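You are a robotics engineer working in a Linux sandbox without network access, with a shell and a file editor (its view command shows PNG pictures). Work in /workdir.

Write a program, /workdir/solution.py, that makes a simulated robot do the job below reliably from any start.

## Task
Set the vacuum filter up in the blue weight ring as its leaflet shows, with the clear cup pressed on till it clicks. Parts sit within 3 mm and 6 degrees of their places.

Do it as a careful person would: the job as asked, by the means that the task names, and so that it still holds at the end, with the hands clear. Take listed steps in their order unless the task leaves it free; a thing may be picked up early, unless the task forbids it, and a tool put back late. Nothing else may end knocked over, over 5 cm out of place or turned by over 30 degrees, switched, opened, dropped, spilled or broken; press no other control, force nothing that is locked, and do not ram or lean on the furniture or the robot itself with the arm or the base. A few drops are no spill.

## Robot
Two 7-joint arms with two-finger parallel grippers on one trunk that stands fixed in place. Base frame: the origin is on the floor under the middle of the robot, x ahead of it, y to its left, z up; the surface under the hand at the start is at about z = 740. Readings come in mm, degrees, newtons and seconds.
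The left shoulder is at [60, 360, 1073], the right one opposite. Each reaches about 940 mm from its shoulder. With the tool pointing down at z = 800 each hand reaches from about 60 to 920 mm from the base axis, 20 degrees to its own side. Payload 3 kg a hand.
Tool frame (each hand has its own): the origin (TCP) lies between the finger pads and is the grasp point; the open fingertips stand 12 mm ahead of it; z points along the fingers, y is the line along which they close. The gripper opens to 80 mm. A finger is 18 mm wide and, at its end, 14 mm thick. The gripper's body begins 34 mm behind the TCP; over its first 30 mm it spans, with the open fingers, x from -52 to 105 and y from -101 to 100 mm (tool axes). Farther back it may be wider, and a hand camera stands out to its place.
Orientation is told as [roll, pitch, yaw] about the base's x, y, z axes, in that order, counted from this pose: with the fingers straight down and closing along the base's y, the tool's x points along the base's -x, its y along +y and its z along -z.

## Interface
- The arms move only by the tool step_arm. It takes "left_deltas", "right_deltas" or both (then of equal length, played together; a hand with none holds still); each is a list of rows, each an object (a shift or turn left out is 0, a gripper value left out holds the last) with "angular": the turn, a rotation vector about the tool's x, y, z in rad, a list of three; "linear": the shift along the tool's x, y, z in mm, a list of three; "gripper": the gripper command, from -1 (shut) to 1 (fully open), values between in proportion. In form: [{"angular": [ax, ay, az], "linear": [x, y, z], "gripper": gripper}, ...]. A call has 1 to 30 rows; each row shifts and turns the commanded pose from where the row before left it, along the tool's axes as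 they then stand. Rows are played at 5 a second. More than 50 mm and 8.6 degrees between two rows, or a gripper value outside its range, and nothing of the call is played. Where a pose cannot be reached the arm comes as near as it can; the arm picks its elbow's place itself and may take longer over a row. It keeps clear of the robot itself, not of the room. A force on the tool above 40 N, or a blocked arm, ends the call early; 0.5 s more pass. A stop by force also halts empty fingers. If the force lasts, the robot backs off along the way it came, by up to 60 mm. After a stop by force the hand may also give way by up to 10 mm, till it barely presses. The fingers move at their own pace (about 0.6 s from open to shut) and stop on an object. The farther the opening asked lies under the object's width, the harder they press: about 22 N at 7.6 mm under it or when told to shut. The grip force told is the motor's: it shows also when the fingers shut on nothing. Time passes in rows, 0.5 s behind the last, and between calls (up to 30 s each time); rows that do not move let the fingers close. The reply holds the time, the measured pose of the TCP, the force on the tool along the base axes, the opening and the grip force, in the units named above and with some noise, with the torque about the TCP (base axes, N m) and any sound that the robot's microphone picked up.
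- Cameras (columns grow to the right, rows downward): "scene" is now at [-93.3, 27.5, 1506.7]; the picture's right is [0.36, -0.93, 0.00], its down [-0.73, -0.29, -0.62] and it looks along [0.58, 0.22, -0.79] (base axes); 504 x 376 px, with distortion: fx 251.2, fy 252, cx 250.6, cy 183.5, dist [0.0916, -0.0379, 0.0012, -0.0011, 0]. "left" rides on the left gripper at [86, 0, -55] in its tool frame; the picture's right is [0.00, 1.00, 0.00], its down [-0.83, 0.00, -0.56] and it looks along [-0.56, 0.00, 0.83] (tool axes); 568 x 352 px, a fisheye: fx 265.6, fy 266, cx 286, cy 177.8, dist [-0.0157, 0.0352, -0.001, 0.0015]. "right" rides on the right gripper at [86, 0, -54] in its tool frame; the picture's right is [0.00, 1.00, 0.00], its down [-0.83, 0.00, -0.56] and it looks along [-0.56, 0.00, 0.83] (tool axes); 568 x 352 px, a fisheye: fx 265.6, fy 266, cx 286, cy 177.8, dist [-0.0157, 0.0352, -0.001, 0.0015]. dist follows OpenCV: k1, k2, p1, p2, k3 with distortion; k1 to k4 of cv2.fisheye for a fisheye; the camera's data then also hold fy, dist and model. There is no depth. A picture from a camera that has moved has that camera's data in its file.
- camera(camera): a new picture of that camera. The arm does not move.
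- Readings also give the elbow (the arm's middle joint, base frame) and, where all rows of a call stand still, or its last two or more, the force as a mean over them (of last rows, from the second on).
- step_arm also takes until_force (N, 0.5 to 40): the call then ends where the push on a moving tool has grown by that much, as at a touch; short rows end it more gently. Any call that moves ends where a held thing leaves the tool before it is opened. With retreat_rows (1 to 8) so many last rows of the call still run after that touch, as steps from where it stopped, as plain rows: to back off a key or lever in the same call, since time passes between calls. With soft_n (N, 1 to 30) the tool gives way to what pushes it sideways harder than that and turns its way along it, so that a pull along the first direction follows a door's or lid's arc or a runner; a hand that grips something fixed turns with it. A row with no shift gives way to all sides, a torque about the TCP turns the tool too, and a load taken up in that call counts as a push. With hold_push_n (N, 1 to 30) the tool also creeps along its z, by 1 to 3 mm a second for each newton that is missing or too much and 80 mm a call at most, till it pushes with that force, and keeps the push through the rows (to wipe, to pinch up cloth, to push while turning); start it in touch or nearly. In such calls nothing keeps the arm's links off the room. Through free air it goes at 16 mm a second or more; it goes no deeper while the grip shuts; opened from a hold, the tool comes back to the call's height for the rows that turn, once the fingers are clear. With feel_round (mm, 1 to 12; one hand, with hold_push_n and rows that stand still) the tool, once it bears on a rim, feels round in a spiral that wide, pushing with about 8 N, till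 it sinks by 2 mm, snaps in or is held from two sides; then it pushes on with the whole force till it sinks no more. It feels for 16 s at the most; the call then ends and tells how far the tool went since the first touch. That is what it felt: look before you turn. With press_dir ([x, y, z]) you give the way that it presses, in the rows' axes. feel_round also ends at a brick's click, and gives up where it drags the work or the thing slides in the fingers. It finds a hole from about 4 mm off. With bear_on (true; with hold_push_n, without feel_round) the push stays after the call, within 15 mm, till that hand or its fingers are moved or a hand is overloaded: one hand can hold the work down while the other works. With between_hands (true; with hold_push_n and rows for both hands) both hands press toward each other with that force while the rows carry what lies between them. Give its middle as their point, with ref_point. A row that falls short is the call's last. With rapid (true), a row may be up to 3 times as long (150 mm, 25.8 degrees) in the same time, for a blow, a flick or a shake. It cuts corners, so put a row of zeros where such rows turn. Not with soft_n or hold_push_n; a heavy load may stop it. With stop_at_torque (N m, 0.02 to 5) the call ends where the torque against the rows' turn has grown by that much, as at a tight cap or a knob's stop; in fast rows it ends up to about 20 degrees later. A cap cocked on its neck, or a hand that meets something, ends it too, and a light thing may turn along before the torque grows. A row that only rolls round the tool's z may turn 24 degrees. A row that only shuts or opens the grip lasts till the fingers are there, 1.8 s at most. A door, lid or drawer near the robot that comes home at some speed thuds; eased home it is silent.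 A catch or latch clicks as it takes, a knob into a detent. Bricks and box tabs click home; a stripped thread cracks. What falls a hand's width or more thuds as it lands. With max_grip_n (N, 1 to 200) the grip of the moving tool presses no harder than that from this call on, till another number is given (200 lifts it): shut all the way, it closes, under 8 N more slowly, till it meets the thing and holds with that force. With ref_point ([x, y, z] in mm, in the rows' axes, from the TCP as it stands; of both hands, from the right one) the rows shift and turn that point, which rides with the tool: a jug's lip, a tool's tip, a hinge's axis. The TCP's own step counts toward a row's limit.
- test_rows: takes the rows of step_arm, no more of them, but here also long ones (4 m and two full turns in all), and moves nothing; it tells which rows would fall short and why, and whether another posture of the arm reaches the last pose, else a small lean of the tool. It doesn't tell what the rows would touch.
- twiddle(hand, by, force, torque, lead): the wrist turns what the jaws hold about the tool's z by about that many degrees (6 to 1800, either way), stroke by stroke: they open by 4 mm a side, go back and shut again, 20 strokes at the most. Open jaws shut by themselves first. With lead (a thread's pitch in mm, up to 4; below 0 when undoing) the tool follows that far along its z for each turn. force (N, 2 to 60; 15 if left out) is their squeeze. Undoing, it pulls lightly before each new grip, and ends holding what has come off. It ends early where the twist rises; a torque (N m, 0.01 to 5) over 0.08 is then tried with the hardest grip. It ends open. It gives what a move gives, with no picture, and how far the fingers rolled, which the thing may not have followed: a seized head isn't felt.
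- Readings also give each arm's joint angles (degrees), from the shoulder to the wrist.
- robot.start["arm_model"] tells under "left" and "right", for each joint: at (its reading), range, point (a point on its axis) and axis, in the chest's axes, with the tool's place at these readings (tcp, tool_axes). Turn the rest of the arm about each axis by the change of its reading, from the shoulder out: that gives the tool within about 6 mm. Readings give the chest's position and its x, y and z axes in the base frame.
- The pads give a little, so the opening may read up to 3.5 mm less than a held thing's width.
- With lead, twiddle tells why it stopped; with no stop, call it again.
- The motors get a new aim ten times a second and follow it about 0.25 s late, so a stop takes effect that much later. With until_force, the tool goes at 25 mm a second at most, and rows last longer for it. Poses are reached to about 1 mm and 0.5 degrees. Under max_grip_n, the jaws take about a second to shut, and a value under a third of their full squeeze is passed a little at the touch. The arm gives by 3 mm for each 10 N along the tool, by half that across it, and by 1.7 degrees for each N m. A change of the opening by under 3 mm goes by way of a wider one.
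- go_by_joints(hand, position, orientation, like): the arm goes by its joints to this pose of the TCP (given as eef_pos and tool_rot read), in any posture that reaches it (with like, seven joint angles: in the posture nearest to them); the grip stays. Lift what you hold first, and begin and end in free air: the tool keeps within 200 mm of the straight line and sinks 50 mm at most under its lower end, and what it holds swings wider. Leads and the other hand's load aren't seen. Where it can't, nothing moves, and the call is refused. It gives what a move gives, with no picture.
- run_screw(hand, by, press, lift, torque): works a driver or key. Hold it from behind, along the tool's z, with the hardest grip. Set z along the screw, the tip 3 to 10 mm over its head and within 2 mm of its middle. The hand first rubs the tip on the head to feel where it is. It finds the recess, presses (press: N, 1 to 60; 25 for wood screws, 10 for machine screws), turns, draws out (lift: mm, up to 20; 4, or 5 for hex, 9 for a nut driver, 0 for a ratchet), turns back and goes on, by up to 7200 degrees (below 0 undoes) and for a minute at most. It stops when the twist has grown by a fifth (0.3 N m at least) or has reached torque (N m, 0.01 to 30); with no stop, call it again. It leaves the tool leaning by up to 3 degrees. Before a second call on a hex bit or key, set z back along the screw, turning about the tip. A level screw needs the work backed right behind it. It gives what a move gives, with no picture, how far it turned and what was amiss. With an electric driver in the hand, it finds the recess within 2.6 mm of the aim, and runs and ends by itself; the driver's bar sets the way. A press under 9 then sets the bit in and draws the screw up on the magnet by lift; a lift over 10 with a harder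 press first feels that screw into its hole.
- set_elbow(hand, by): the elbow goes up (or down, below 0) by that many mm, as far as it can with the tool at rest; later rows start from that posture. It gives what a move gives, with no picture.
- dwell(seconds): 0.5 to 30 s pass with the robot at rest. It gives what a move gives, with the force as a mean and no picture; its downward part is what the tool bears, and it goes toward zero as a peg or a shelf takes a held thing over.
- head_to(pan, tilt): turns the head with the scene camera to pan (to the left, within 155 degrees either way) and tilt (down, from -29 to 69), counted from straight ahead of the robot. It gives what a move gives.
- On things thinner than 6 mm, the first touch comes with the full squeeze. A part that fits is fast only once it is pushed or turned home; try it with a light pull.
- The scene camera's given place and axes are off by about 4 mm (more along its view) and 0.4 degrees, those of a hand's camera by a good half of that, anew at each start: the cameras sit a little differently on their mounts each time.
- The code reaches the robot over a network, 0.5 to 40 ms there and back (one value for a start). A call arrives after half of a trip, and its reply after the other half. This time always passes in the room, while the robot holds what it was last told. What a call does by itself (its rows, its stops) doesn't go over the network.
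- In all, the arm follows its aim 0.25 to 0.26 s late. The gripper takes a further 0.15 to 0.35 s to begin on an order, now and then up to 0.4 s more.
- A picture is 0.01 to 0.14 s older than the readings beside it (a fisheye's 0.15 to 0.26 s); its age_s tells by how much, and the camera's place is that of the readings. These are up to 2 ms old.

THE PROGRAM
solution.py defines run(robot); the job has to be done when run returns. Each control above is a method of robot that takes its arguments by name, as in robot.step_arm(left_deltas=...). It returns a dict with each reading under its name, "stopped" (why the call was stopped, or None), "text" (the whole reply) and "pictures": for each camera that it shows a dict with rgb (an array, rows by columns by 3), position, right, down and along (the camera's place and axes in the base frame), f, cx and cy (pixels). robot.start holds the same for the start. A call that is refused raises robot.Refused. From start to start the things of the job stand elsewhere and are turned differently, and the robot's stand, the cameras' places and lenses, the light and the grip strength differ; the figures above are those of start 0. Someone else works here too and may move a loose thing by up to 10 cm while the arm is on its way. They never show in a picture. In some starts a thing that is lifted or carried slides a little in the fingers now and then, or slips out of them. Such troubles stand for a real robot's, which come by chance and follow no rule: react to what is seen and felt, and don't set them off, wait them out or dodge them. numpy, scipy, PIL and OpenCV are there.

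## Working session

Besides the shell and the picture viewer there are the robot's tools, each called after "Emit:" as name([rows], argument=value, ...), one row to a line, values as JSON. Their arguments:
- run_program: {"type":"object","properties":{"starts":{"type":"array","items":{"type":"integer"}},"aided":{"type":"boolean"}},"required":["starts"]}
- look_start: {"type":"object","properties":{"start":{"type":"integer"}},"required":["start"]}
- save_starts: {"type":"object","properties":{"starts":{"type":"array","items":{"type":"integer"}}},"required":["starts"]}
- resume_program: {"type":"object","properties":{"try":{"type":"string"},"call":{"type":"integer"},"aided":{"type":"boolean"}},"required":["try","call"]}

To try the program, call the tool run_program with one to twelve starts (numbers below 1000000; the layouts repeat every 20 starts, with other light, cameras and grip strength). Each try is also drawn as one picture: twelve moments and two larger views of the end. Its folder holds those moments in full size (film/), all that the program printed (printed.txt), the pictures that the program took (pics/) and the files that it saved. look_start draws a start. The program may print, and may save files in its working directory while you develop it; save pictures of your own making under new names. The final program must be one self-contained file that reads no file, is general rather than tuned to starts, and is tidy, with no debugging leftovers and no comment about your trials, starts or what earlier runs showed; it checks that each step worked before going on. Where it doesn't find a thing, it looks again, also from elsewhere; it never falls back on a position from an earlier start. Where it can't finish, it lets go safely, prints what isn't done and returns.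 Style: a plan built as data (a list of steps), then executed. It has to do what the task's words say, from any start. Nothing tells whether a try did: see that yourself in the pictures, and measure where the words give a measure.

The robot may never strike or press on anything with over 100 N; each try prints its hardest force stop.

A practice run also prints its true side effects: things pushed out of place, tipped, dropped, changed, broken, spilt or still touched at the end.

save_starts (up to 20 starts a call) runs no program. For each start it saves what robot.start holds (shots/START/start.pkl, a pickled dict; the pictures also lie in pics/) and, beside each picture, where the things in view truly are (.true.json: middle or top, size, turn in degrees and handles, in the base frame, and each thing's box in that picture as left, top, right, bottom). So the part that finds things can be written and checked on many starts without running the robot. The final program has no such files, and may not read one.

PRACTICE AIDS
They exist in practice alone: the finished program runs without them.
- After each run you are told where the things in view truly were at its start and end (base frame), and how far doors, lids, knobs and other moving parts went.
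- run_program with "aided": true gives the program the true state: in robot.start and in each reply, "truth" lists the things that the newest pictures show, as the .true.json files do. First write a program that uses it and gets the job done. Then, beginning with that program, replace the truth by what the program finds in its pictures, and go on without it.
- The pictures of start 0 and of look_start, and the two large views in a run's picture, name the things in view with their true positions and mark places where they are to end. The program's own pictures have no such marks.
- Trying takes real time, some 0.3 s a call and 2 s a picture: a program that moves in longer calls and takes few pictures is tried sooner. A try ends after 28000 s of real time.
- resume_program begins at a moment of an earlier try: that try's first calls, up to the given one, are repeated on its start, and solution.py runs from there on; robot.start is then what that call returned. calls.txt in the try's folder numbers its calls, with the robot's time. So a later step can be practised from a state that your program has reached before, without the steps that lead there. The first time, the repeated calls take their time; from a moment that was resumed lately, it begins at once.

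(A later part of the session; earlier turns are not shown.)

Emit:
run_program(starts=[104,105,110,112], aided=true)

```text
start 104: the program ran to its end; ended at 1347 s after 689 calls; force stops 0; side effects: none; picture: runs/034_start104/film.png
truly, at the start (base frame, mm): flask weight ring middle [316.0, 46.0, 753.0], turned -24.0 degrees; side-arm flask middle [486.0, 38.0, 792.0], turned 51.0 degrees; rubber bung middle [286.0, -118.0, 751.0], turned -86.0 degrees; funnel base middle [585.0, -111.0, 776.0], turned -84.0 degrees; sieve plate middle [508.0, -119.0, 792.0], turned -84.0 degrees; filter disc middle [433.0, -127.0, 793.0], turned -84.0 degrees; funnel lid middle [360.0, 211.0, 753.0], turned 94.0 degrees; funnel cup middle [619.0, 93.0, 774.0], turned 44.0 degrees; shipping label middle [515.0, -400.0, 815.0], turned -90.0 degrees; funnel stand middle [508.0, -119.0, 765.0], turned -84.0 degrees; tails jar middle [420.0, -275.0, 761.0], turned -90.0 degrees; label feeder middle [541.0, -400.0, 777.0], turned -90.0 degrees; main jar middle [390.0, -355.0, 761.0], turned -90.0 degrees; pump vane middle [522.0, 330.0, 771.0], turned -90.0 degrees; slotted rotor middle [574.0, 330.0, 782.0], turned -90.0 degrees; pump vane middle [475.0, 330.0, 771.0], turned -90.0 degrees
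truly, at the end (base frame, mm): flask weight ring middle [316.0, 46.0, 753.0], turned -24.0 degrees; side-arm flask middle [317.0, 47.0, 800.0], turned 56.0 degrees; rubber bung middle [316.0, 46.0, 849.0], turned -66.0 degrees; funnel base middle [316.0, 46.0, 861.0], turned -76.0 degrees; sieve plate middle [316.0, 46.0, 886.0], turned -105.0 degrees; filter disc middle [360.0, -14.0, 756.0], turned -101.0 degrees; funnel lid middle [360.0, 211.0, 753.0], turned 94.0 degrees; funnel cup middle [619.0, 93.0, 774.0], turned 44.0 degrees; shipping label middle [515.0, -400.0, 815.0], turned -90.0 degrees; heads jar middle [390.0, -435.0, 761.0], turned -90.0 degrees; exhaust cap middle [330.0, 460.0, 755.0], turned -90.0 degrees; brass thumb nut middle [395.0, 505.0, 748.0], turned -90.0 degrees; inlet strainer middle [330.0, 540.0, 752.0], turned -90.0 degrees; drive coupling middle [395.0, 440.0, 750.0], turned -90.0 degrees; brass thumb nut middle [395.0, 565.0, 748.0], turned -90.0 degrees; brown carton left wall middle [415.0, -595.0, 748.0], turned to 2.0 degrees (shut 90.0, open 0.0)
truly, parts that move: brown carton left wall turns from 90 (shut) to 0 (open) degrees: 2 at the start, 2 to 2 on the way, 2 at the end; brown carton left bottom flap turns from 90 (shut) to 0 (open) degrees: 0 at the start, 0 to 0 on the way, 0 at the end; brown carton front bottom flap turns from 90 (shut) to 0 (open) degrees: 0 at the start, 0 to 0 on the way, 0 at the end
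Setback: the right hand has lost what it held
Setback: the left hand has lost what it held
Setback: the filter disc is not to be found
Setback: the filter disc is not to be found
Setback: the filter disc is not to be found
Not in place: filter disc, cup, lid

start 105: the program ran to its end; ended at 891 s after 517 calls; force stops 0; side effects: none; picture: runs/034_start105/film.png
truly, at the start (base frame, mm): flask weight ring middle [434.0, -120.0, 753.0], turned 11.0 degrees; side-arm flask middle [576.0, -68.0, 792.0], turned 144.0 degrees; rubber bung middle [287.0, -148.0, 751.0], turned 5.0 degrees; funnel base middle [592.0, -287.0, 776.0], turned -99.0 degrees; sieve plate middle [515.0, -275.0, 792.0], turned -99.0 degrees; filter disc middle [441.0, -263.0, 793.0], turned -99.0 degrees; funnel lid middle [311.0, 207.0, 753.0], turned -125.0 degrees; funnel cup middle [393.0, 68.0, 774.0], turned -92.0 degrees; funnel stand middle [515.0, -275.0, 765.0], turned -99.0 degrees; shipping label middle [515.0, -500.0, 815.0], turned -90.0 degrees; slotted rotor middle [574.0, 230.0, 782.0], turned -90.0 degrees; tails jar middle [420.0, -375.0, 761.0], turned -90.0 degrees; pump vane middle [522.0, 230.0, 771.0], turned -90.0 degrees; pump vane middle [475.0, 230.0, 771.0], turned -90.0 degrees; label feeder middle [541.0, -500.0, 777.0], turned -90.0 degrees; vacuum filter leaflet middle [758.0, -46.0, 873.0], turned -89.0 degrees
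truly, at the end (base frame, mm): flask weight ring middle [434.0, -120.0, 753.0], turned 11.0 degrees; side-arm flask middle [431.0, -118.0, 800.0], turned 144.0 degrees; rubber bung middle [434.0, -120.0, 849.0], turned -4.0 degrees; funnel base middle [434.0, -120.0, 861.0], turned -79.0 degrees; filter disc middle [435.0, -120.0, 891.0], turned -113.0 degrees; funnel lid middle [434.0, -119.0, 956.0], turned -125.0 degrees; funnel cup middle [434.0, -120.0, 916.0], turned -103.0 degrees; shipping label middle [515.0, -500.0, 815.0], turned -90.0 degrees; heads jar middle [390.0, -535.0, 761.0], turned -90.0 degrees; main jar middle [390.0, -455.0, 761.0], turned -90.0 degrees; brass thumb nut middle [395.0, 465.0, 748.0], turned -90.0 degrees; inlet strainer middle [330.0, 440.0, 752.0], turned -90.0 degrees; cold pack middle [305.0, -490.0, 751.0], turned -90.0 degrees; label feeder middle [541.0, -500.0, 777.0], turned -90.0 degrees; brass thumb nut middle [395.0, 405.0, 748.0], turned -90.0 degrees; tails jar middle [420.0, -375.0, 761.0], turned -90.0 degrees
truly, parts that move: brown carton left wall turns from 90 (shut) to 0 (open) degrees: 2 at the start, 2 to 2 on the way, 2 at the end; brown carton left bottom flap turns from 90 (shut) to 0 (open) degrees: 0 at the start, 0 to 0 on the way, 0 at the end
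Setback: the right hand has lost what it held
Setback: the sieve is no longer where it was
Setback: the right hand has lost what it held
Setback: the cup is no longer where it was
The vacuum filter is set up.

start 110: the program ran to its end; ended at 647 s after 377 calls; force stops 0; side effects: none; picture: runs/034_start110/film.png
truly, at the start (base frame, mm): flask weight ring middle [570.0, -49.0, 753.0], turned 89.0 degrees; side-arm flask middle [476.0, 161.0, 792.0], turned -50.0 degrees; rubber bung middle [367.0, 144.0, 751.0], turned -139.0 degrees; funnel base middle [538.0, -215.0, 776.0], turned -105.0 degrees; sieve plate middle [462.0, -196.0, 792.0], turned -105.0 degrees; filter disc middle [390.0, -176.0, 793.0], turned -105.0 degrees; funnel lid middle [360.0, -37.0, 753.0], turned -128.0 degrees; funnel cup middle [320.0, 246.0, 774.0], turned -95.0 degrees; slotted rotor middle [574.0, 280.0, 782.0], turned -90.0 degrees; shipping label middle [515.0, -450.0, 815.0], turned -90.0 degrees; pump vane middle [522.0, 280.0, 771.0], turned -90.0 degrees; label feeder middle [541.0, -450.0, 777.0], turned -90.0 degrees; pump vane middle [475.0, 280.0, 771.0], turned -90.0 degrees; rotor stand middle [500.0, 280.0, 753.0], turned -90.0 degrees; tails jar middle [420.0, -325.0, 761.0], turned -90.0 degrees; rotary vane stage leaflet middle [779.0, 470.0, 873.0], turned -90.0 degrees
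truly, at the end (base frame, mm): flask weight ring middle [570.0, -49.0, 753.0], turned 89.0 degrees; side-arm flask middle [572.0, -51.0, 800.0], turned -60.0 degrees; rubber bung middle [571.0, -48.0, 849.0], turned -170.0 degrees; funnel base middle [571.0, -48.0, 861.0], turned -105.0 degrees; sieve plate middle [523.0, -125.0, 742.0], turned -79.0 degrees; filter disc middle [332.0, -159.0, 743.0], turned -87.0 degrees; funnel lid middle [360.0, -37.0, 753.0], turned -128.0 degrees; funnel cup middle [320.0, 246.0, 774.0], turned -95.0 degrees; shipping label middle [515.0, -450.0, 815.0], turned -90.0 degrees; heads jar middle [390.0, -485.0, 761.0], turned -90.0 degrees; main jar middle [390.0, -405.0, 761.0], turned -90.0 degrees; brass thumb nut middle [395.0, 515.0, 748.0], turned -90.0 degrees; inlet strainer middle [330.0, 490.0, 752.0], turned -90.0 degrees; brass thumb nut middle [395.0, 455.0, 748.0], turned -90.0 degrees; exhaust cap middle [330.0, 410.0, 755.0], turned -90.0 degrees; cold pack middle [305.0, -440.0, 751.0], turned -90.0 degrees
truly, parts that move: brown carton left wall turns from 90 (shut) to 0 (open) degrees: 2 at the start, 2 to 2 on the way, 2 at the end; brown carton left bottom flap turns from 90 (shut) to 0 (open) degrees: 0 at the start, 0 to 0 on the way, 0 at the end
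Setback: the left hand has lost what it held
Setback: the left hand has met something
Setback: the left hand has met something
Setback: the left hand has met something
Not in place: sieve, filter disc, cup, lid

start 112: the program ran to its end; ended at 549 s after 344 calls; force stops 0; side effects: none; picture: runs/034_start112/film.png
truly, at the start (base frame, mm): flask weight ring middle [522.0, 8.0, 753.0], turned 6.0 degrees; side-arm flask middle [579.0, 244.0, 792.0], turned 79.0 degrees; rubber bung middle [364.0, 50.0, 751.0], turned -91.0 degrees; funnel base middle [612.0, -135.0, 776.0], turned -87.0 degrees; sieve plate middle [534.0, -139.0, 792.0], turned -87.0 degrees; filter disc middle [459.0, -143.0, 793.0], turned -87.0 degrees; funnel lid middle [355.0, -22.0, 753.0], turned -147.0 degrees; funnel cup middle [429.0, 146.0, 774.0], turned 94.0 degrees; pump vane middle [525.0, 330.0, 771.0], turned -90.0 degrees; pump vane middle [572.0, 330.0, 771.0], turned -90.0 degrees; slotted rotor middle [624.0, 330.0, 782.0], turned -90.0 degrees; exhaust poppet middle [476.0, 330.0, 757.0], turned -90.0 degrees; rotor stand middle [550.0, 330.0, 753.0], turned -90.0 degrees; tails jar middle [470.0, -275.0, 761.0], turned -90.0 degrees; funnel stand middle [534.0, -139.0, 765.0], turned -87.0 degrees; shipping label middle [565.0, -400.0, 815.0], turned -90.0 degrees
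truly, at the end (base frame, mm): flask weight ring middle [522.0, 8.0, 753.0], turned 6.0 degrees; side-arm flask middle [523.0, 10.0, 800.0], turned 69.0 degrees; rubber bung middle [522.0, 7.0, 849.0], turned -78.0 degrees; funnel base middle [522.0, 6.0, 861.0], turned -77.0 degrees; filter disc middle [522.0, 6.0, 891.0], turned -48.0 degrees; funnel lid middle [522.0, 6.0, 956.0], turned -156.0 degrees; funnel cup middle [522.0, 6.0, 916.0], turned 94.0 degrees; exhaust cap middle [380.0, 460.0, 755.0], turned -90.0 degrees; inlet strainer middle [380.0, 540.0, 752.0], turned -90.0 degrees; heads jar middle [440.0, -435.0, 761.0], turned -90.0 degrees; brass thumb nut middle [445.0, 505.0, 748.0], turned -90.0 degrees; shipping label middle [565.0, -400.0, 815.0], turned -90.0 degrees; drive coupling middle [445.0, 440.0, 750.0], turned -90.0 degrees; brass thumb nut middle [445.0, 565.0, 748.0], turned -90.0 degrees; brown carton left bottom flap middle [378.0, -595.0, 748.0], turned to 0.0 degrees (shut 90.0, open 0.0); cold pack middle [355.0, -390.0, 751.0], turned -90.0 degrees
truly, parts that move: brown carton left bottom flap turns from 90 (shut) to 0 (open) degrees: 0 at the start, 0 to 0 on the way, 0 at the end; brown carton left wall turns from 90 (shut) to 0 (open) degrees: 2 at the start, 2 to 2 on the way, 2 at the end; brown carton front bottom flap turns from 90 (shut) to 0 (open) degrees: 0 at the start, 0 to 0 on the way, 0 at the end
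Setback: the bung is no longer where it was
The vacuum filter is set up.
```

```bash
cd /workdir; for s in 104 110 105; do echo == $s; sed -n '/INJECT/,$p' runs/034_start$s/notes.txt | grep -vE ' (free|slid|target|unreach|ring|down) ' | awk '!/identify/ || $NF>0.2' | grep -v 'placed' | cut -c1-190 | head -20; done
```

```text
== 104
   INJECT drop sieve [434.1, -31.0, 925.3] ['heard: thud']
   [call 199 t 304] [] the held thing left the tool [377.1, 497.6, 1084.7] [434.1, -31.0, 925.3]
 199 v27  setback              the right hand has lost what it held
 239 v35  identify sieve       sup 0.92/302 foot [433.  -30.5 740. ] tilt 0.0 err [ 0.  -0.5 -0.1] ttilt 0 at [433.9 -31.1] share 0.99
 240 v35  grasp    sieve       direct_holds right cost 30.4 [ -0.  10. 110.] lean 10 43
 245 v36  look     sieve       sup 0.89/147 foot [432.7 -29.8 740. ] tilt 0.0 err [-0.3  0.2 -0.1] ttilt 0
 248 v37  look     sieve       sup 0.82/144 foot [432.4 -29.3 740. ] tilt 0.0 err [-0.6  0.7 -0.1] ttilt 0
 273 v39  grasp    filter disc direct_holds left cost 3.8 [ -0.   0. -60.] lean 0 43
 278 v40  look     filter disc sup 0.94/138 foot [ 433.3 -127.2  790. ] tilt 0.0 err [ 0.3 -0.2 -0. ] ttilt 0
 282 v41  look     filter disc sup 0.95/141 foot [ 433.2 -127.7  790. ] tilt 0.0 err [ 0.2 -0.7 -0. ] ttilt 0
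   INJECT drop filter disc [360.7, -17.3, 923.6] ['heard: thud']
   [call 295 t 467] [] the held thing left the tool [360.6, -17.3, 923.7] [382.8, -498.7, 1076.8]
 295 v41  setback              the left hand has lost what it held
 336 v49  identify filter disc sup 0.35/343 foot [ 432.3 -131.4  776.8] tilt 16.9 err [  72.5 -118.2   23.6] ttilt 42 at [ 432.8 -116.8] share 0.22
   [call 386] go_by_joints right [346.8, 27.9, 1102.7] [-26.7, -41.3, 66.7, 125.4, 38.5, 77.0, 94.1] -> [-10.6, -37.1, -11.8, 151.5, -7.7, 65.3, -17.0]
 423 v67  setback              the filter disc is not to be found
   [call 434] go_by_joints left [327.1, 80.5, 1101.1] [154.7, 60.5, -125.4, 139.9, 45.3, 86.9, -104.6] -> [-5.5, -37.8, -16.4, 151.3, -10.9, 65.9, -13.9]
 467 v75  identify filter disc sup 0.22/406 foot [ 436.8 -113.2  790. ] tilt 0.0 err [ 76.8 -99.2  37. ] ttilt 42 at [ 432.8 -116.8] share 0.29
   [call 572] go_by_joints left [421.8, 506.6, 1097.9] [-78.5, -45.1, 47.3, 141.6, 32.5, 75.0, 97.2] -> [-5.7, -38.0, -16.3, 151.4, -10.8, 65.8, -14.2]
 577 v96  setback              the filter disc is not to be found
== 110
   INJECT drop sieve [513.5, -135.4, 924.5] ['heard: thud']
   [call 191 t 291] [] the held thing left the tool [513.5, -135.5, 924.5] [379.9, -500.9, 1081.0]
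 191 v27  setback              the left hand has lost what it held
 236 v35  identify sieve       sup 0.94/261 foot [ 522.8 -124.   740. ] tilt 0.0 err [-0.2  1.  -0.1] ttilt 0 at [ 523.5 -125.6] share 0.78
 240 v35  grasp    sieve       direct_holds left cost 124.4 [ -0. -20.  30.] lean 20 43
 244 v36  look     sieve       sup 0.82/146 foot [ 522.6 -124.4  740. ] tilt 0.0 err [-0.4  0.6 -0.1] ttilt 0
 248 v37  look     sieve       sup 0.93/149 foot [ 523.  -124.2  740. ] tilt 0.0 err [ 0.   0.8 -0.1] ttilt 0
 250 v37  setback              the left hand has met something
 295 v45  identify sieve       sup 0.92/265 foot [ 522.8 -124.1  740. ] tilt 0.0 err [-0.2  0.9 -0.1] ttilt 0 at [ 522.8 -124. ] share 0.79
 299 v45  grasp    sieve       direct_holds left cost 134.3 [ -0. -20.  30.] lean 20 43
 304 v46  look     sieve       sup 0.83/146 foot [ 522.5 -124.3  740. ] tilt 0.0 err [-0.5  0.7 -0.1] ttilt 0
 307 v47  look     sieve       sup 0.91/149 foot [ 523.3 -123.9  740. ] tilt 0.0 err [ 0.3  1.1 -0.1] ttilt 0
 309 v47  setback              the left hand has met something
 354 v55  identify sieve       sup 0.91/263 foot [ 522.7 -124.   740. ] tilt 0.0 err [-0.3  1.  -0.1] ttilt 0 at [ 522.8 -124.1] share 0.77
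   [call 359] go_by_joints left [380.7, 497.8, 1100.3] [-143.4, 58.1, 133.2, 146.2, -38.7, 83.4, 12.3] -> [-23.7, -36.4, 0.0, 151.7, 0.2, 64.7, -23.8]
 360 v55  grasp    sieve       direct_holds left cost 144.4 [ -0. -20.  30.] lean 20 43
 365 v56  look     sieve       sup 0.79/146 foot [ 522.6 -124.3  740. ] tilt 0.0 err [-0.4  0.7 -0.1] ttilt 0
 369 v57  look     sieve       sup 0.84/149 foot [ 523.  -123.9  740. ] tilt 0.0 err [-0.   1.1 -0.1] ttilt 0
 372 v57  setback              the left hand has met something
== 105
   INJECT drop sieve [509.5, -256.1, 925.6] []
   [call 183 t 290] [] the held thing left the tool [384.3, 500.4, 1082.2] [509.5, -256.1, 925.6]
 183 v27  setback              the right hand has lost what it held
 226 v35  identify sieve       sup 0.94/205 foot [ 529.7 -117.9  740.6] tilt 5.2 err [-0.5  0.1  0.5] ttilt 180 at [ 531.8 -118.5] share 0.66
 227 v35  grasp    sieve       direct_holds right cost 27.7 [  0. -10. 177.] lean 10 43
 234 v36  look     sieve       sup 0.53/145 foot [ 528.5 -117.5  740. ] tilt 0.0 err [-1.5  0.5 -0.1] ttilt 180
 234 v36  setback              the sieve is no longer where it was
 278 v44  identify sieve       sup 0.97/211 foot [ 529.9 -117.7  741.1] tilt 5.1 err [-0.3  0.3  1. ] ttilt 180 at [ 532.  -117.9] share 0.66
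 279 v44  grasp    sieve       direct_holds right cost 33.9 [  -0.  -10. -164.] lean 10 43
 286 v45  look     sieve       sup 0.65/145 foot [ 528.3 -118.4  740. ] tilt 0.0 err [-1.7 -0.4 -0.1] ttilt 180
 290 v46  look     sieve       sup 0.86/146 foot [ 529.4 -118.5  740. ] tilt 0.0 err [-0.6 -0.5 -0.1] ttilt 180
 307 v48  grasp    filter disc direct_holds right cost 11.8 [ 0.  0. 50.] lean 0 43
 311 v49  look     filter disc sup 0.81/142 foot [ 440.5 -263.4  790. ] tilt 0.0 err [-0.5 -0.4 -0. ] ttilt 0
 314 v50  look     filter disc sup 0.83/142 foot [ 441.1 -263.1  790. ] tilt 0.0 err [ 0.1 -0.1 -0. ] ttilt 0
   INJECT drop filter disc [439.4, -263.5, 896.3] ['heard: thud']
   [call 324 t 551] [] the held thing left the tool [384.3, 500.4, 1082.2] [439.4, -263.4, 896.3]
 324 v50  setback              the right hand has lost what it held
 364 v58  identify filter disc sup 0.76/376 foot [ 440.1 -262.   790. ] tilt 0.0 err [0.1 0.  0. ] ttilt 0 at [ 439.6 -260.7] share 0.56
 365 v58  grasp    filter disc direct_holds right cost 11.9 [-0. -0. 70.] lean 0 43
 370 v59  look     filter disc sup 0.78/138 foot [ 440.2 -262.5  790. ] tilt 0.0 err [ 0.2 -0.5  0. ] ttilt 0
```

```bash
cd /workdir/dev; ls; wc -l p*.py; cat mk.sh; cat p1.py
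```

```text
c1.py
c2.py
c3.py
c4.py
cam.py
data.py
drop.py
e1.py
e2.py
e3.py
e4.py
e5.py
e6.py
e7.py
ed.py
hs.py
lib0.py
lv.py
mk.sh
mon.py
mont.py
p1.py
p2.py
p3.py
p4.py
p5.py
p9.py
prof.py
shape.py
sum.sh
t1.py
t10.py
t11.py
t12.py
t13.py
t14.py
t15.py
t16.py
t17.py
t18.py
t19.py
t2.py
t3.py
t4.py
t5.py
t6.py
t7.py
t8.py
t9.py
tab.py
v0.py
v1
v2
v3
vt.py
when.py
x.py
  333 p1.py
  210 p2.py
   68 p3.py
  221 p4.py
  722 p5.py
   77 p9.py
   27 prof.py
 1658 total
cd /workdir; cat dev/p[1-5].py dev/p9.py > solution.py; echo "FAULT=${1:-dict()}" >> solution.py; python3 -c "import ast;ast.parse(open('solution.py').read())"
"""Set up the vacuum filter in its weight ring, as the leaflet shows.

Lengths are in mm and angles in degrees, in the robot's base frame. Every part is a body of
revolution; the hand cameras find it by its colour and measure it by its outline.
"""
import re
from dataclasses import dataclass, replace
from functools import cached_property
from itertools import product

import cv2
import numpy as np
from scipy import ndimage, signal
from scipy.spatial.transform import Rotation

TABLE = 740.0
UP = np.array([0.0, 0.0, 1.0])


# ------------------------------------------------------------------------------------ the parts

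@dataclass(frozen=True)
class Part:
    name: str
    colour: str
    profile: tuple              # outer shape: (radius, height over the foot), from the foot upward
    probes: tuple               # slices (radius, height) that show the colour, the widest first
    grips: tuple = ()           # bands (height, width) to hold it by; only the first leaves its seat free
    rims: tuple = ()            # circles (radius, height) that show inside the outline
    bore: tuple = ()            # the recess in its top: (radius, height), from the top downward
    tilts: tuple = (0,)         # at which it comes to rest on a table, the most upright first
    tips: tuple = ()            # the tilts at which it tips over from each of these to the next
    rest: float = 0.0           # height of the foot over the table where the part is laid out
    stem: float = 0.0           # the length that sticks in its stand
    side_arm: tuple = (0, 0)    # how far it reaches from the axis, and its height
    sure: float = 0.55          # the share of its outline that has to show where it is expected
    proof: tuple = (0.7, 0.4)   # the shares of its outline and colour that have to show anywhere else

    @property
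    def height(self):
        return self.profile[-1][1]

    @property
    def radius(self):
        return max(r for r, _ in self.profile)

    @property
    def flat(self):
        """Plates are the same on both sides."""
        return self.height < 8

    @cached_property
    def _distances(self):
        section = np.zeros((4 * int(self.height + 100), 8 * int(self.radius + 50)), np.uint8)
        middle = section.shape[1] // 2
        side = [(4 * r, 4 * (h + 50)) for r, h in self.profile + self.bore]
        corners = [(middle + r, h) for r, h in side] + [(middle - r, h) for r, h in side[::-1]]
        cv2.fillPoly(section, [np.round(corners).astype(np.int32)], 1)
        inside, outside = ndimage.distance_transform_edt(section), ndimage.distance_transform_edt(1 - section)
        return (outside - np.maximum(inside - 1, 0))[:, middle:] / 4

    def distance(self, pose, points):
        """How far each point is from the part (below 0 inside it; only true up to 50)."""
        local = (points - pose.foot) @ pose.frame
        cells = [4 * (local[..., 2] + 50), 4 * np.hypot(local[..., 0], local[..., 1])]
        return ndimage.map_coordinates(self._distances, cells, order=1, mode='nearest')

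    def hull(self, pose):
        """Points on the circles of the profile."""
        angles = np.linspace(0, 2 * np.pi, 16, endpoint=False)
        return pose.place(np.array([(r * np.cos(a), r * np.sin(a), h) for r, h in self.profile for a in angles]))

    def lowest(self, pose):
        return min(pose.at(h)[2] - r * np.hypot(*pose.axis[:2]) for r, h in self.profile)

    def middle(self, pose):
        return pose.at(self.height / 2)

    def plain(self, pose):
        """The same pose with a level second axis, and with a plate counted as lying on its foot."""
        if self.flat and pose.tilt > 90:
            pose = Pose(pose.at(self.height), -pose.frame)
        return Pose(pose.foot, leaning(pose.tilt, heading_of(pose.axis)))

    def settles(self, tilt):
        """The tilt at which it comes to rest if it is let go at this one."""
        return self.tilts[np.searchsorted(self.tips, tilt)]


class Block(Part):
    """A square-edged thing whose profile is its lengthwise section."""
    WIDTH = 52

    def distance(self, pose, points):
        half = [self.radius, self.WIDTH / 2, self.height / 2]
        return np.max(abs((points - self.middle(pose)) @ pose.frame) - half, axis=-1)


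STAND = Block('stand', 'wood', profile=((105, 0), (105, 36)), probes=())
RING = Part('weight ring', 'blue', profile=((60, 0), (60, 25.3)), probes=((60, 25),))
FLASK = Part('flask', 'green glass',
             profile=((30.6, 0), (32.9, 3), (32.6, 11.5), (14.9, 69.4), (14.8, 104.2)),
             probes=((32, 5), (23, 38), (14.5, 102)), grips=((96, 29.5), (7, 65.5)),
             rims=((30.3, 4.2), (14.5, 104.2)), tilts=(0, 92, 101), tips=(33, 96), side_arm=(39, 82),
             sure=0.3, proof=(0.28, 0.15))
BUNG = Part('bung', 'red',
            profile=((9.2, 0), (10.7, 14.5), (17.8, 14.5), (17.8, 23)),
            probes=((18, 19),), grips=((19, 35.5), (6, 19.5)), rims=((5.5, 22),),
            bore=((6.3, 23), (5, 21.5), (5, 10)), tilts=(0, 60, 90, 180), tips=(26, 80, 111))
BASE = Part('funnel base', 'white',
            profile=((3.7, 0), (4.7, 1.5), (4.7, 30), (12, 30), (26.2, 44.6), (26.2, 48.3), (29.8, 48.5), (29.8, 50),
                     (26.1, 51.6), (26.1, 59.6)),
            probes=((29, 51), (26, 59)), grips=((49.5, 58.5), (12, 9.8)), rims=((22.9, 59), (19.5, 53)),
            bore=((22.9, 59.6), (22.9, 53)), tilts=(62, 111, 180), tips=(92, 118),
            rest=6, stem=30, sure=0.45, proof=(0.52, 0.05))
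SIEVE = Part('sieve', 'blue',
             profile=((21.2, 0), (21.8, 0.7), (21.8, 3.7)),
             probes=((22, 3),), grips=((1.8, 43),), rest=50)
DISC = Part('filter disc', 'cream',
            profile=((21.2, 0), (21.7, 0.7), (21.7, 6)),
            probes=((22, 4),), grips=((3, 43),), rest=50, sure=0.45, proof=(0.45, 0.45))
CUP = Part('cup', 'blue glass',
           profile=((29.8, 0), (29.8, 15.8), (24.5, 16.5), (24.5, 68.4)),
           probes=((29.5, 12), (24, 67)), grips=((48, 48.5), (7, 59.5)), rims=((24.5, 68.4), (21.4, 11.2)),
           tilts=(0, 96, 180), tips=(38, 140), sure=0.36, proof=(0.36, 0.2))
LID = Part('lid', 'green',
           profile=((20.3, 0), (20.3, 7.4), (26.4, 7.4), (27.1, 9), (26.4, 10.4), (7.5, 10.4), (7.5, 27.2)),
           probes=((27, 8),), grips=((21.5, 15), (9, 53.5), (3, 40.5)), tilts=(0, 138, 180), tips=(80, 160))


@dataclass
class Pose:
    """Where a part is: the middle of its foot, and its axes (the third is the one it is round about)."""
    foot: np.ndarray
    frame: np.ndarray

    @property
    def axis(self):
        return self.frame[:, 2]

    @property
    def tilt(self):
        return angle_between(self.axis, UP)

    def at(self, height):
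        return self.foot + height * self.axis

    def place(self, points):
        return self.foot + points @ self.frame.T

    def shifted(self, by):
        return Pose(self.foot + by, self.frame)

    def spun(self, angle):
        return Pose(self.foot, self.frame @ leaning(0, angle))


def unit(v):
    return v / (np.linalg.norm(v, axis=-1, keepdims=True) + 1e-12)


def angle_between(a, b):
    return float(np.degrees(np.arccos(np.clip(np.dot(unit(a), unit(b)), -1, 1))))


def heading_of(v):
    return float(np.degrees(np.arctan2(v[1], v[0])))


def turn(rotvec):
    return Rotation.from_rotvec(rotvec, degrees=True).as_matrix()


def ramp(value, low, high):
    return np.clip((value - low) / (high - low), 0, 1)


def upright(xy, z):
    return Pose(np.array([xy[0], xy[1], z], float), np.eye(3))


def leaning(tilt, heading):
    """Axes whose third leans from the vertical toward the heading, and whose second is level."""
    (ct, ch), (st, sh) = np.cos(np.radians([tilt, heading])), np.sin(np.radians([tilt, heading]))
    return np.array([[ch * ct, -sh, ch * st], [sh * ct, ch, sh * st], [-st, 0, ct]])


# --------------------------------------------------------------------------------- the pictures

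class Camera:
    """A hand camera: how it sits on the tool, and how the bare table looks in it."""
    PLACE = np.array([85.7, 0.0, -54.0])
    AXES = Rotation.from_euler('xyz', [-34.2, 0, 90], degrees=True).as_matrix()

    def __init__(self):
        self.error = np.zeros(6)
        self.table_rgb = None

    def mount(self):
        return self.PLACE + self.error[:3], self.AXES @ turn(self.error[3:])


class View:
    """One picture of a hand camera, placed by the tool's own readings."""

    def __init__(self, camera, picture, tcp, axes, gap):
        self.camera, self.lens, self.tcp, self.axes, self.gap = camera, picture, tcp, axes, gap
        self.rgb = picture['rgb'].astype(np.float32) + 4
        self.clear = self._clear_of_hand()
        if camera.table_rgb is None:
            camera.table_rgb = self._table_colour()
        red, green, blue = np.moveaxis(self.rgb / camera.table_rgb, -1, 0)
        self.slopes = self._slopes(np.dstack([red - green, blue - green, (red + green + blue) / 3]))
        red, green, blue = np.moveaxis(np.log(cv2.GaussianBlur(self.rgb, (0, 0), 0.9) / camera.table_rgb), -1, 0)
        self.tones = red - green, blue - green, (red + green + blue) / 3

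    @property
    def eye(self):
        return self.tcp + self.axes @ self.camera.mount()[0]

    def project(self, points):
        place, axes = self.camera.mount()
        ray = ((points - self.tcp) @ self.axes - place) @ axes
        off = np.hypot(ray[..., 0], ray[..., 1]) + 1e-9
        theta = np.minimum(np.arctan2(off, ray[..., 2]), 1.5)
        scale = theta * np.polyval([*self.lens['dist'][3::-1], 1], theta ** 2) / off
        return np.stack([self.lens['f'] * scale * ray[..., 0] + self.lens['cx'],
                         self.lens['fy'] * scale * ray[..., 1] + self.lens['cy']], -1)

    @staticmethod
    def sample(image, pixels):
        pixels = pixels.astype(np.float32)
        return cv2.remap(image, pixels[..., 0], pixels[..., 1], cv2.INTER_LINEAR)

    def lookup(self, image, points):
        return ndimage.map_coordinates(image, self.project(points).T[::-1], order=0)

    def _clear_of_hand(self):
        """1 where the picture shows the room, 0 on the hand itself and beyond the lens's rim."""
        rows, cols = np.indices(self.rgb.shape[:2])
        clear = (np.hypot(cols - self.lens['cx'], rows - self.lens['cy']) < 288) & (rows < 325)
        clear = clear.astype(np.uint8)
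        for side in (-1, 1):
            inner = self.gap / 2 - 3
            corners = np.array([(x, side * y, z) for x in (-13, 14)
                                for y, z in ((inner, 15), (inner + 24, 15), (inner, -40), (125, -30))])
            hull = cv2.convexHull(self.project(self.tcp + corners @ self.axes.T).round().astype(np.int32))
            cv2.fillConvexPoly(clear, hull, 0)
        return clear.astype(np.float32)

    def _slopes(self, image):
        """The image's gradients across and down, in units of each channel's grain."""
        smooth = cv2.GaussianBlur(image, (0, 0), 0.9)
        slopes = [cv2.Sobel(smooth, -1, 1, 0), cv2.Sobel(smooth, -1, 0, 1)]
        grain = 2.5 * np.percentile(np.abs(slopes[0][self.clear > 0]), 35, axis=0).astype(np.float32) + 1e-3
        return [slope / grain for slope in slopes]

    def _table_colour(self):
        """The mean of the grey pixels that lie around the hand on the table's plane."""
        pixels = self.project(grid_points(self.tcp[:2] - 200, self.tcp[:2] + 200, 4, TABLE))
        colours = self.sample(cv2.blur(self.rgb, (5, 5)), pixels)[self.sample(self.clear, pixels) > 0.99]
        logs = np.log(colours)
        middle = np.median(logs[np.ptp(logs, axis=1) < 0.35], axis=0)
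        for spread in (0.06, 0.03):
            middle = logs[(np.ptp(logs - middle, axis=1) < spread) & (abs(logs - middle).mean(1) < 0.25)].mean(0)
        return np.exp(middle).astype(np.float32)

    def shows(self, colour):
        """For each pixel, how much it looks like that colour (about 0 to 1)."""
        rg, bg, light = self.tones
        if colour == 'blue':
            return ramp(bg, 0.2, 0.45) * ramp(bg - rg, 0.3, 0.6) * ramp(bg + rg, -0.2, 0.0)
        if colour == 'red':
            return ramp(rg, 0.35, 0.7) * ramp(bg, -0.7, -0.5)
        if colour == 'green':
            return ramp(-rg, 0.15, 0.45) * ramp(-bg, 0.15, 0.4)
        if colour == 'cream':
            return ramp(np.hypot(rg - 0.07, bg + 0.19), 0.11, 0.06) * ramp(light, -0.1, 0.6)
        if colour == 'white':
            return ramp(np.hypot(rg - 0.02, bg + 0.03), 0.09, 0.05) * ramp(light, -0.1, 0.4)
        if colour == 'paper':
            return ramp(abs(rg), 0.16, 0.12) * ramp(abs(bg), 0.19, 0.15) * ramp(light, -0.1, 0.1)
        if colour == 'table':
            return ramp(np.hypot(rg, bg), 0.07, 0.045) * ramp(light, -0.9, -0.7) * ramp(light, 0.5, 0.4)
        tint = {'green glass': (-0.085, -0.028), 'blue glass': (-0.042, 0.01)}[colour]
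        along = (rg * tint[0] + bg * tint[1]) / np.dot(tint, tint)
        return np.clip(along, 0, 1) * ramp(np.hypot(rg - tint[0], bg - tint[1]), 0.075, 0.03) * ramp(light, -0.7, -0.45)


def grid_points(low, high, step, z):
    xs, ys = np.meshgrid(np.arange(low[0], high[0], step), np.arange(low[1], high[1], step), indexing='ij')
    return np.dstack([xs, ys, np.full(xs.shape, z)])


def disc_mean(image, outer, inner=-1.0, order=0):
    """The mean of an image over a disc or an annulus around each cell (radii in cells).

    With order 2 the image holds doubled gradient angles, and the mean tells how well they run round the cell.
    """
    span = np.arange(-int(outer) - 1, int(outer) + 2)
    spoke = span[:, None] + 1j * span
    kernel = ramp(abs(spoke), outer + 0.5, outer - 0.5) * ramp(abs(spoke), inner - 0.5, inner + 0.5)
    kernel = kernel / kernel.sum() * np.exp(-1j * order * np.angle(spoke))
    return signal.fftconvolve(image, kernel if order else kernel.real, 'same').real


def likely_places(part, views, z, low, high, step=2.5):
    """Places in the box where the colours and round edges suit the part, upright with its foot at z: best first."""
    border = int(part.radius / step) + 5
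    low, high = np.subtract(low, border * step), np.add(high, border * step)
    total = weight = 0.0
    for view in views:
        shown = view.shows(part.colour).astype(np.float32)
        seen, score = [], 0.0
        for radius, height in part.probes:
            pixels = view.project(grid_points(low, high, step, z + height))
            clear = view.sample(view.clear, pixels)
            layer = view.sample(shown, pixels) * clear
            if not seen:
                band = (radius + 12) / step, (radius + 4) / step
                score = -disc_mean(layer, *band) / (disc_mean(clear, *band) + 0.02)
            seen.append(disc_mean(clear, radius / step))
            slopes = np.gradient(view.sample(view.tones[2], pixels))
            doubled = (slopes[0] + 1j * slopes[1]) ** 2
            rounded = disc_mean(clear * doubled / (abs(doubled) + 2e-4), radius / step + 0.7, radius / step - 0.7, 2)
            inside = disc_mean(layer, (radius - 1) / step) / (seen[-1] + 0.02)
            score = score + (inside + ndimage.maximum_filter(rounded, 2)) / len(part.probes)
        trust = ramp(np.mean(seen, axis=0), 0.6, 0.95)
        total, weight = total + trust * score, weight + trust
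    score = total / np.maximum(weight, 1.0)
    best = (score == ndimage.maximum_filter(score, 13)) & (score > 0.1)
    cells = border + np.argwhere(best[border:-border, border:-border])
    return sorted(((float(score[tuple(cell)]), low + step * cell) for cell in cells), key=lambda place: -place[0])
```

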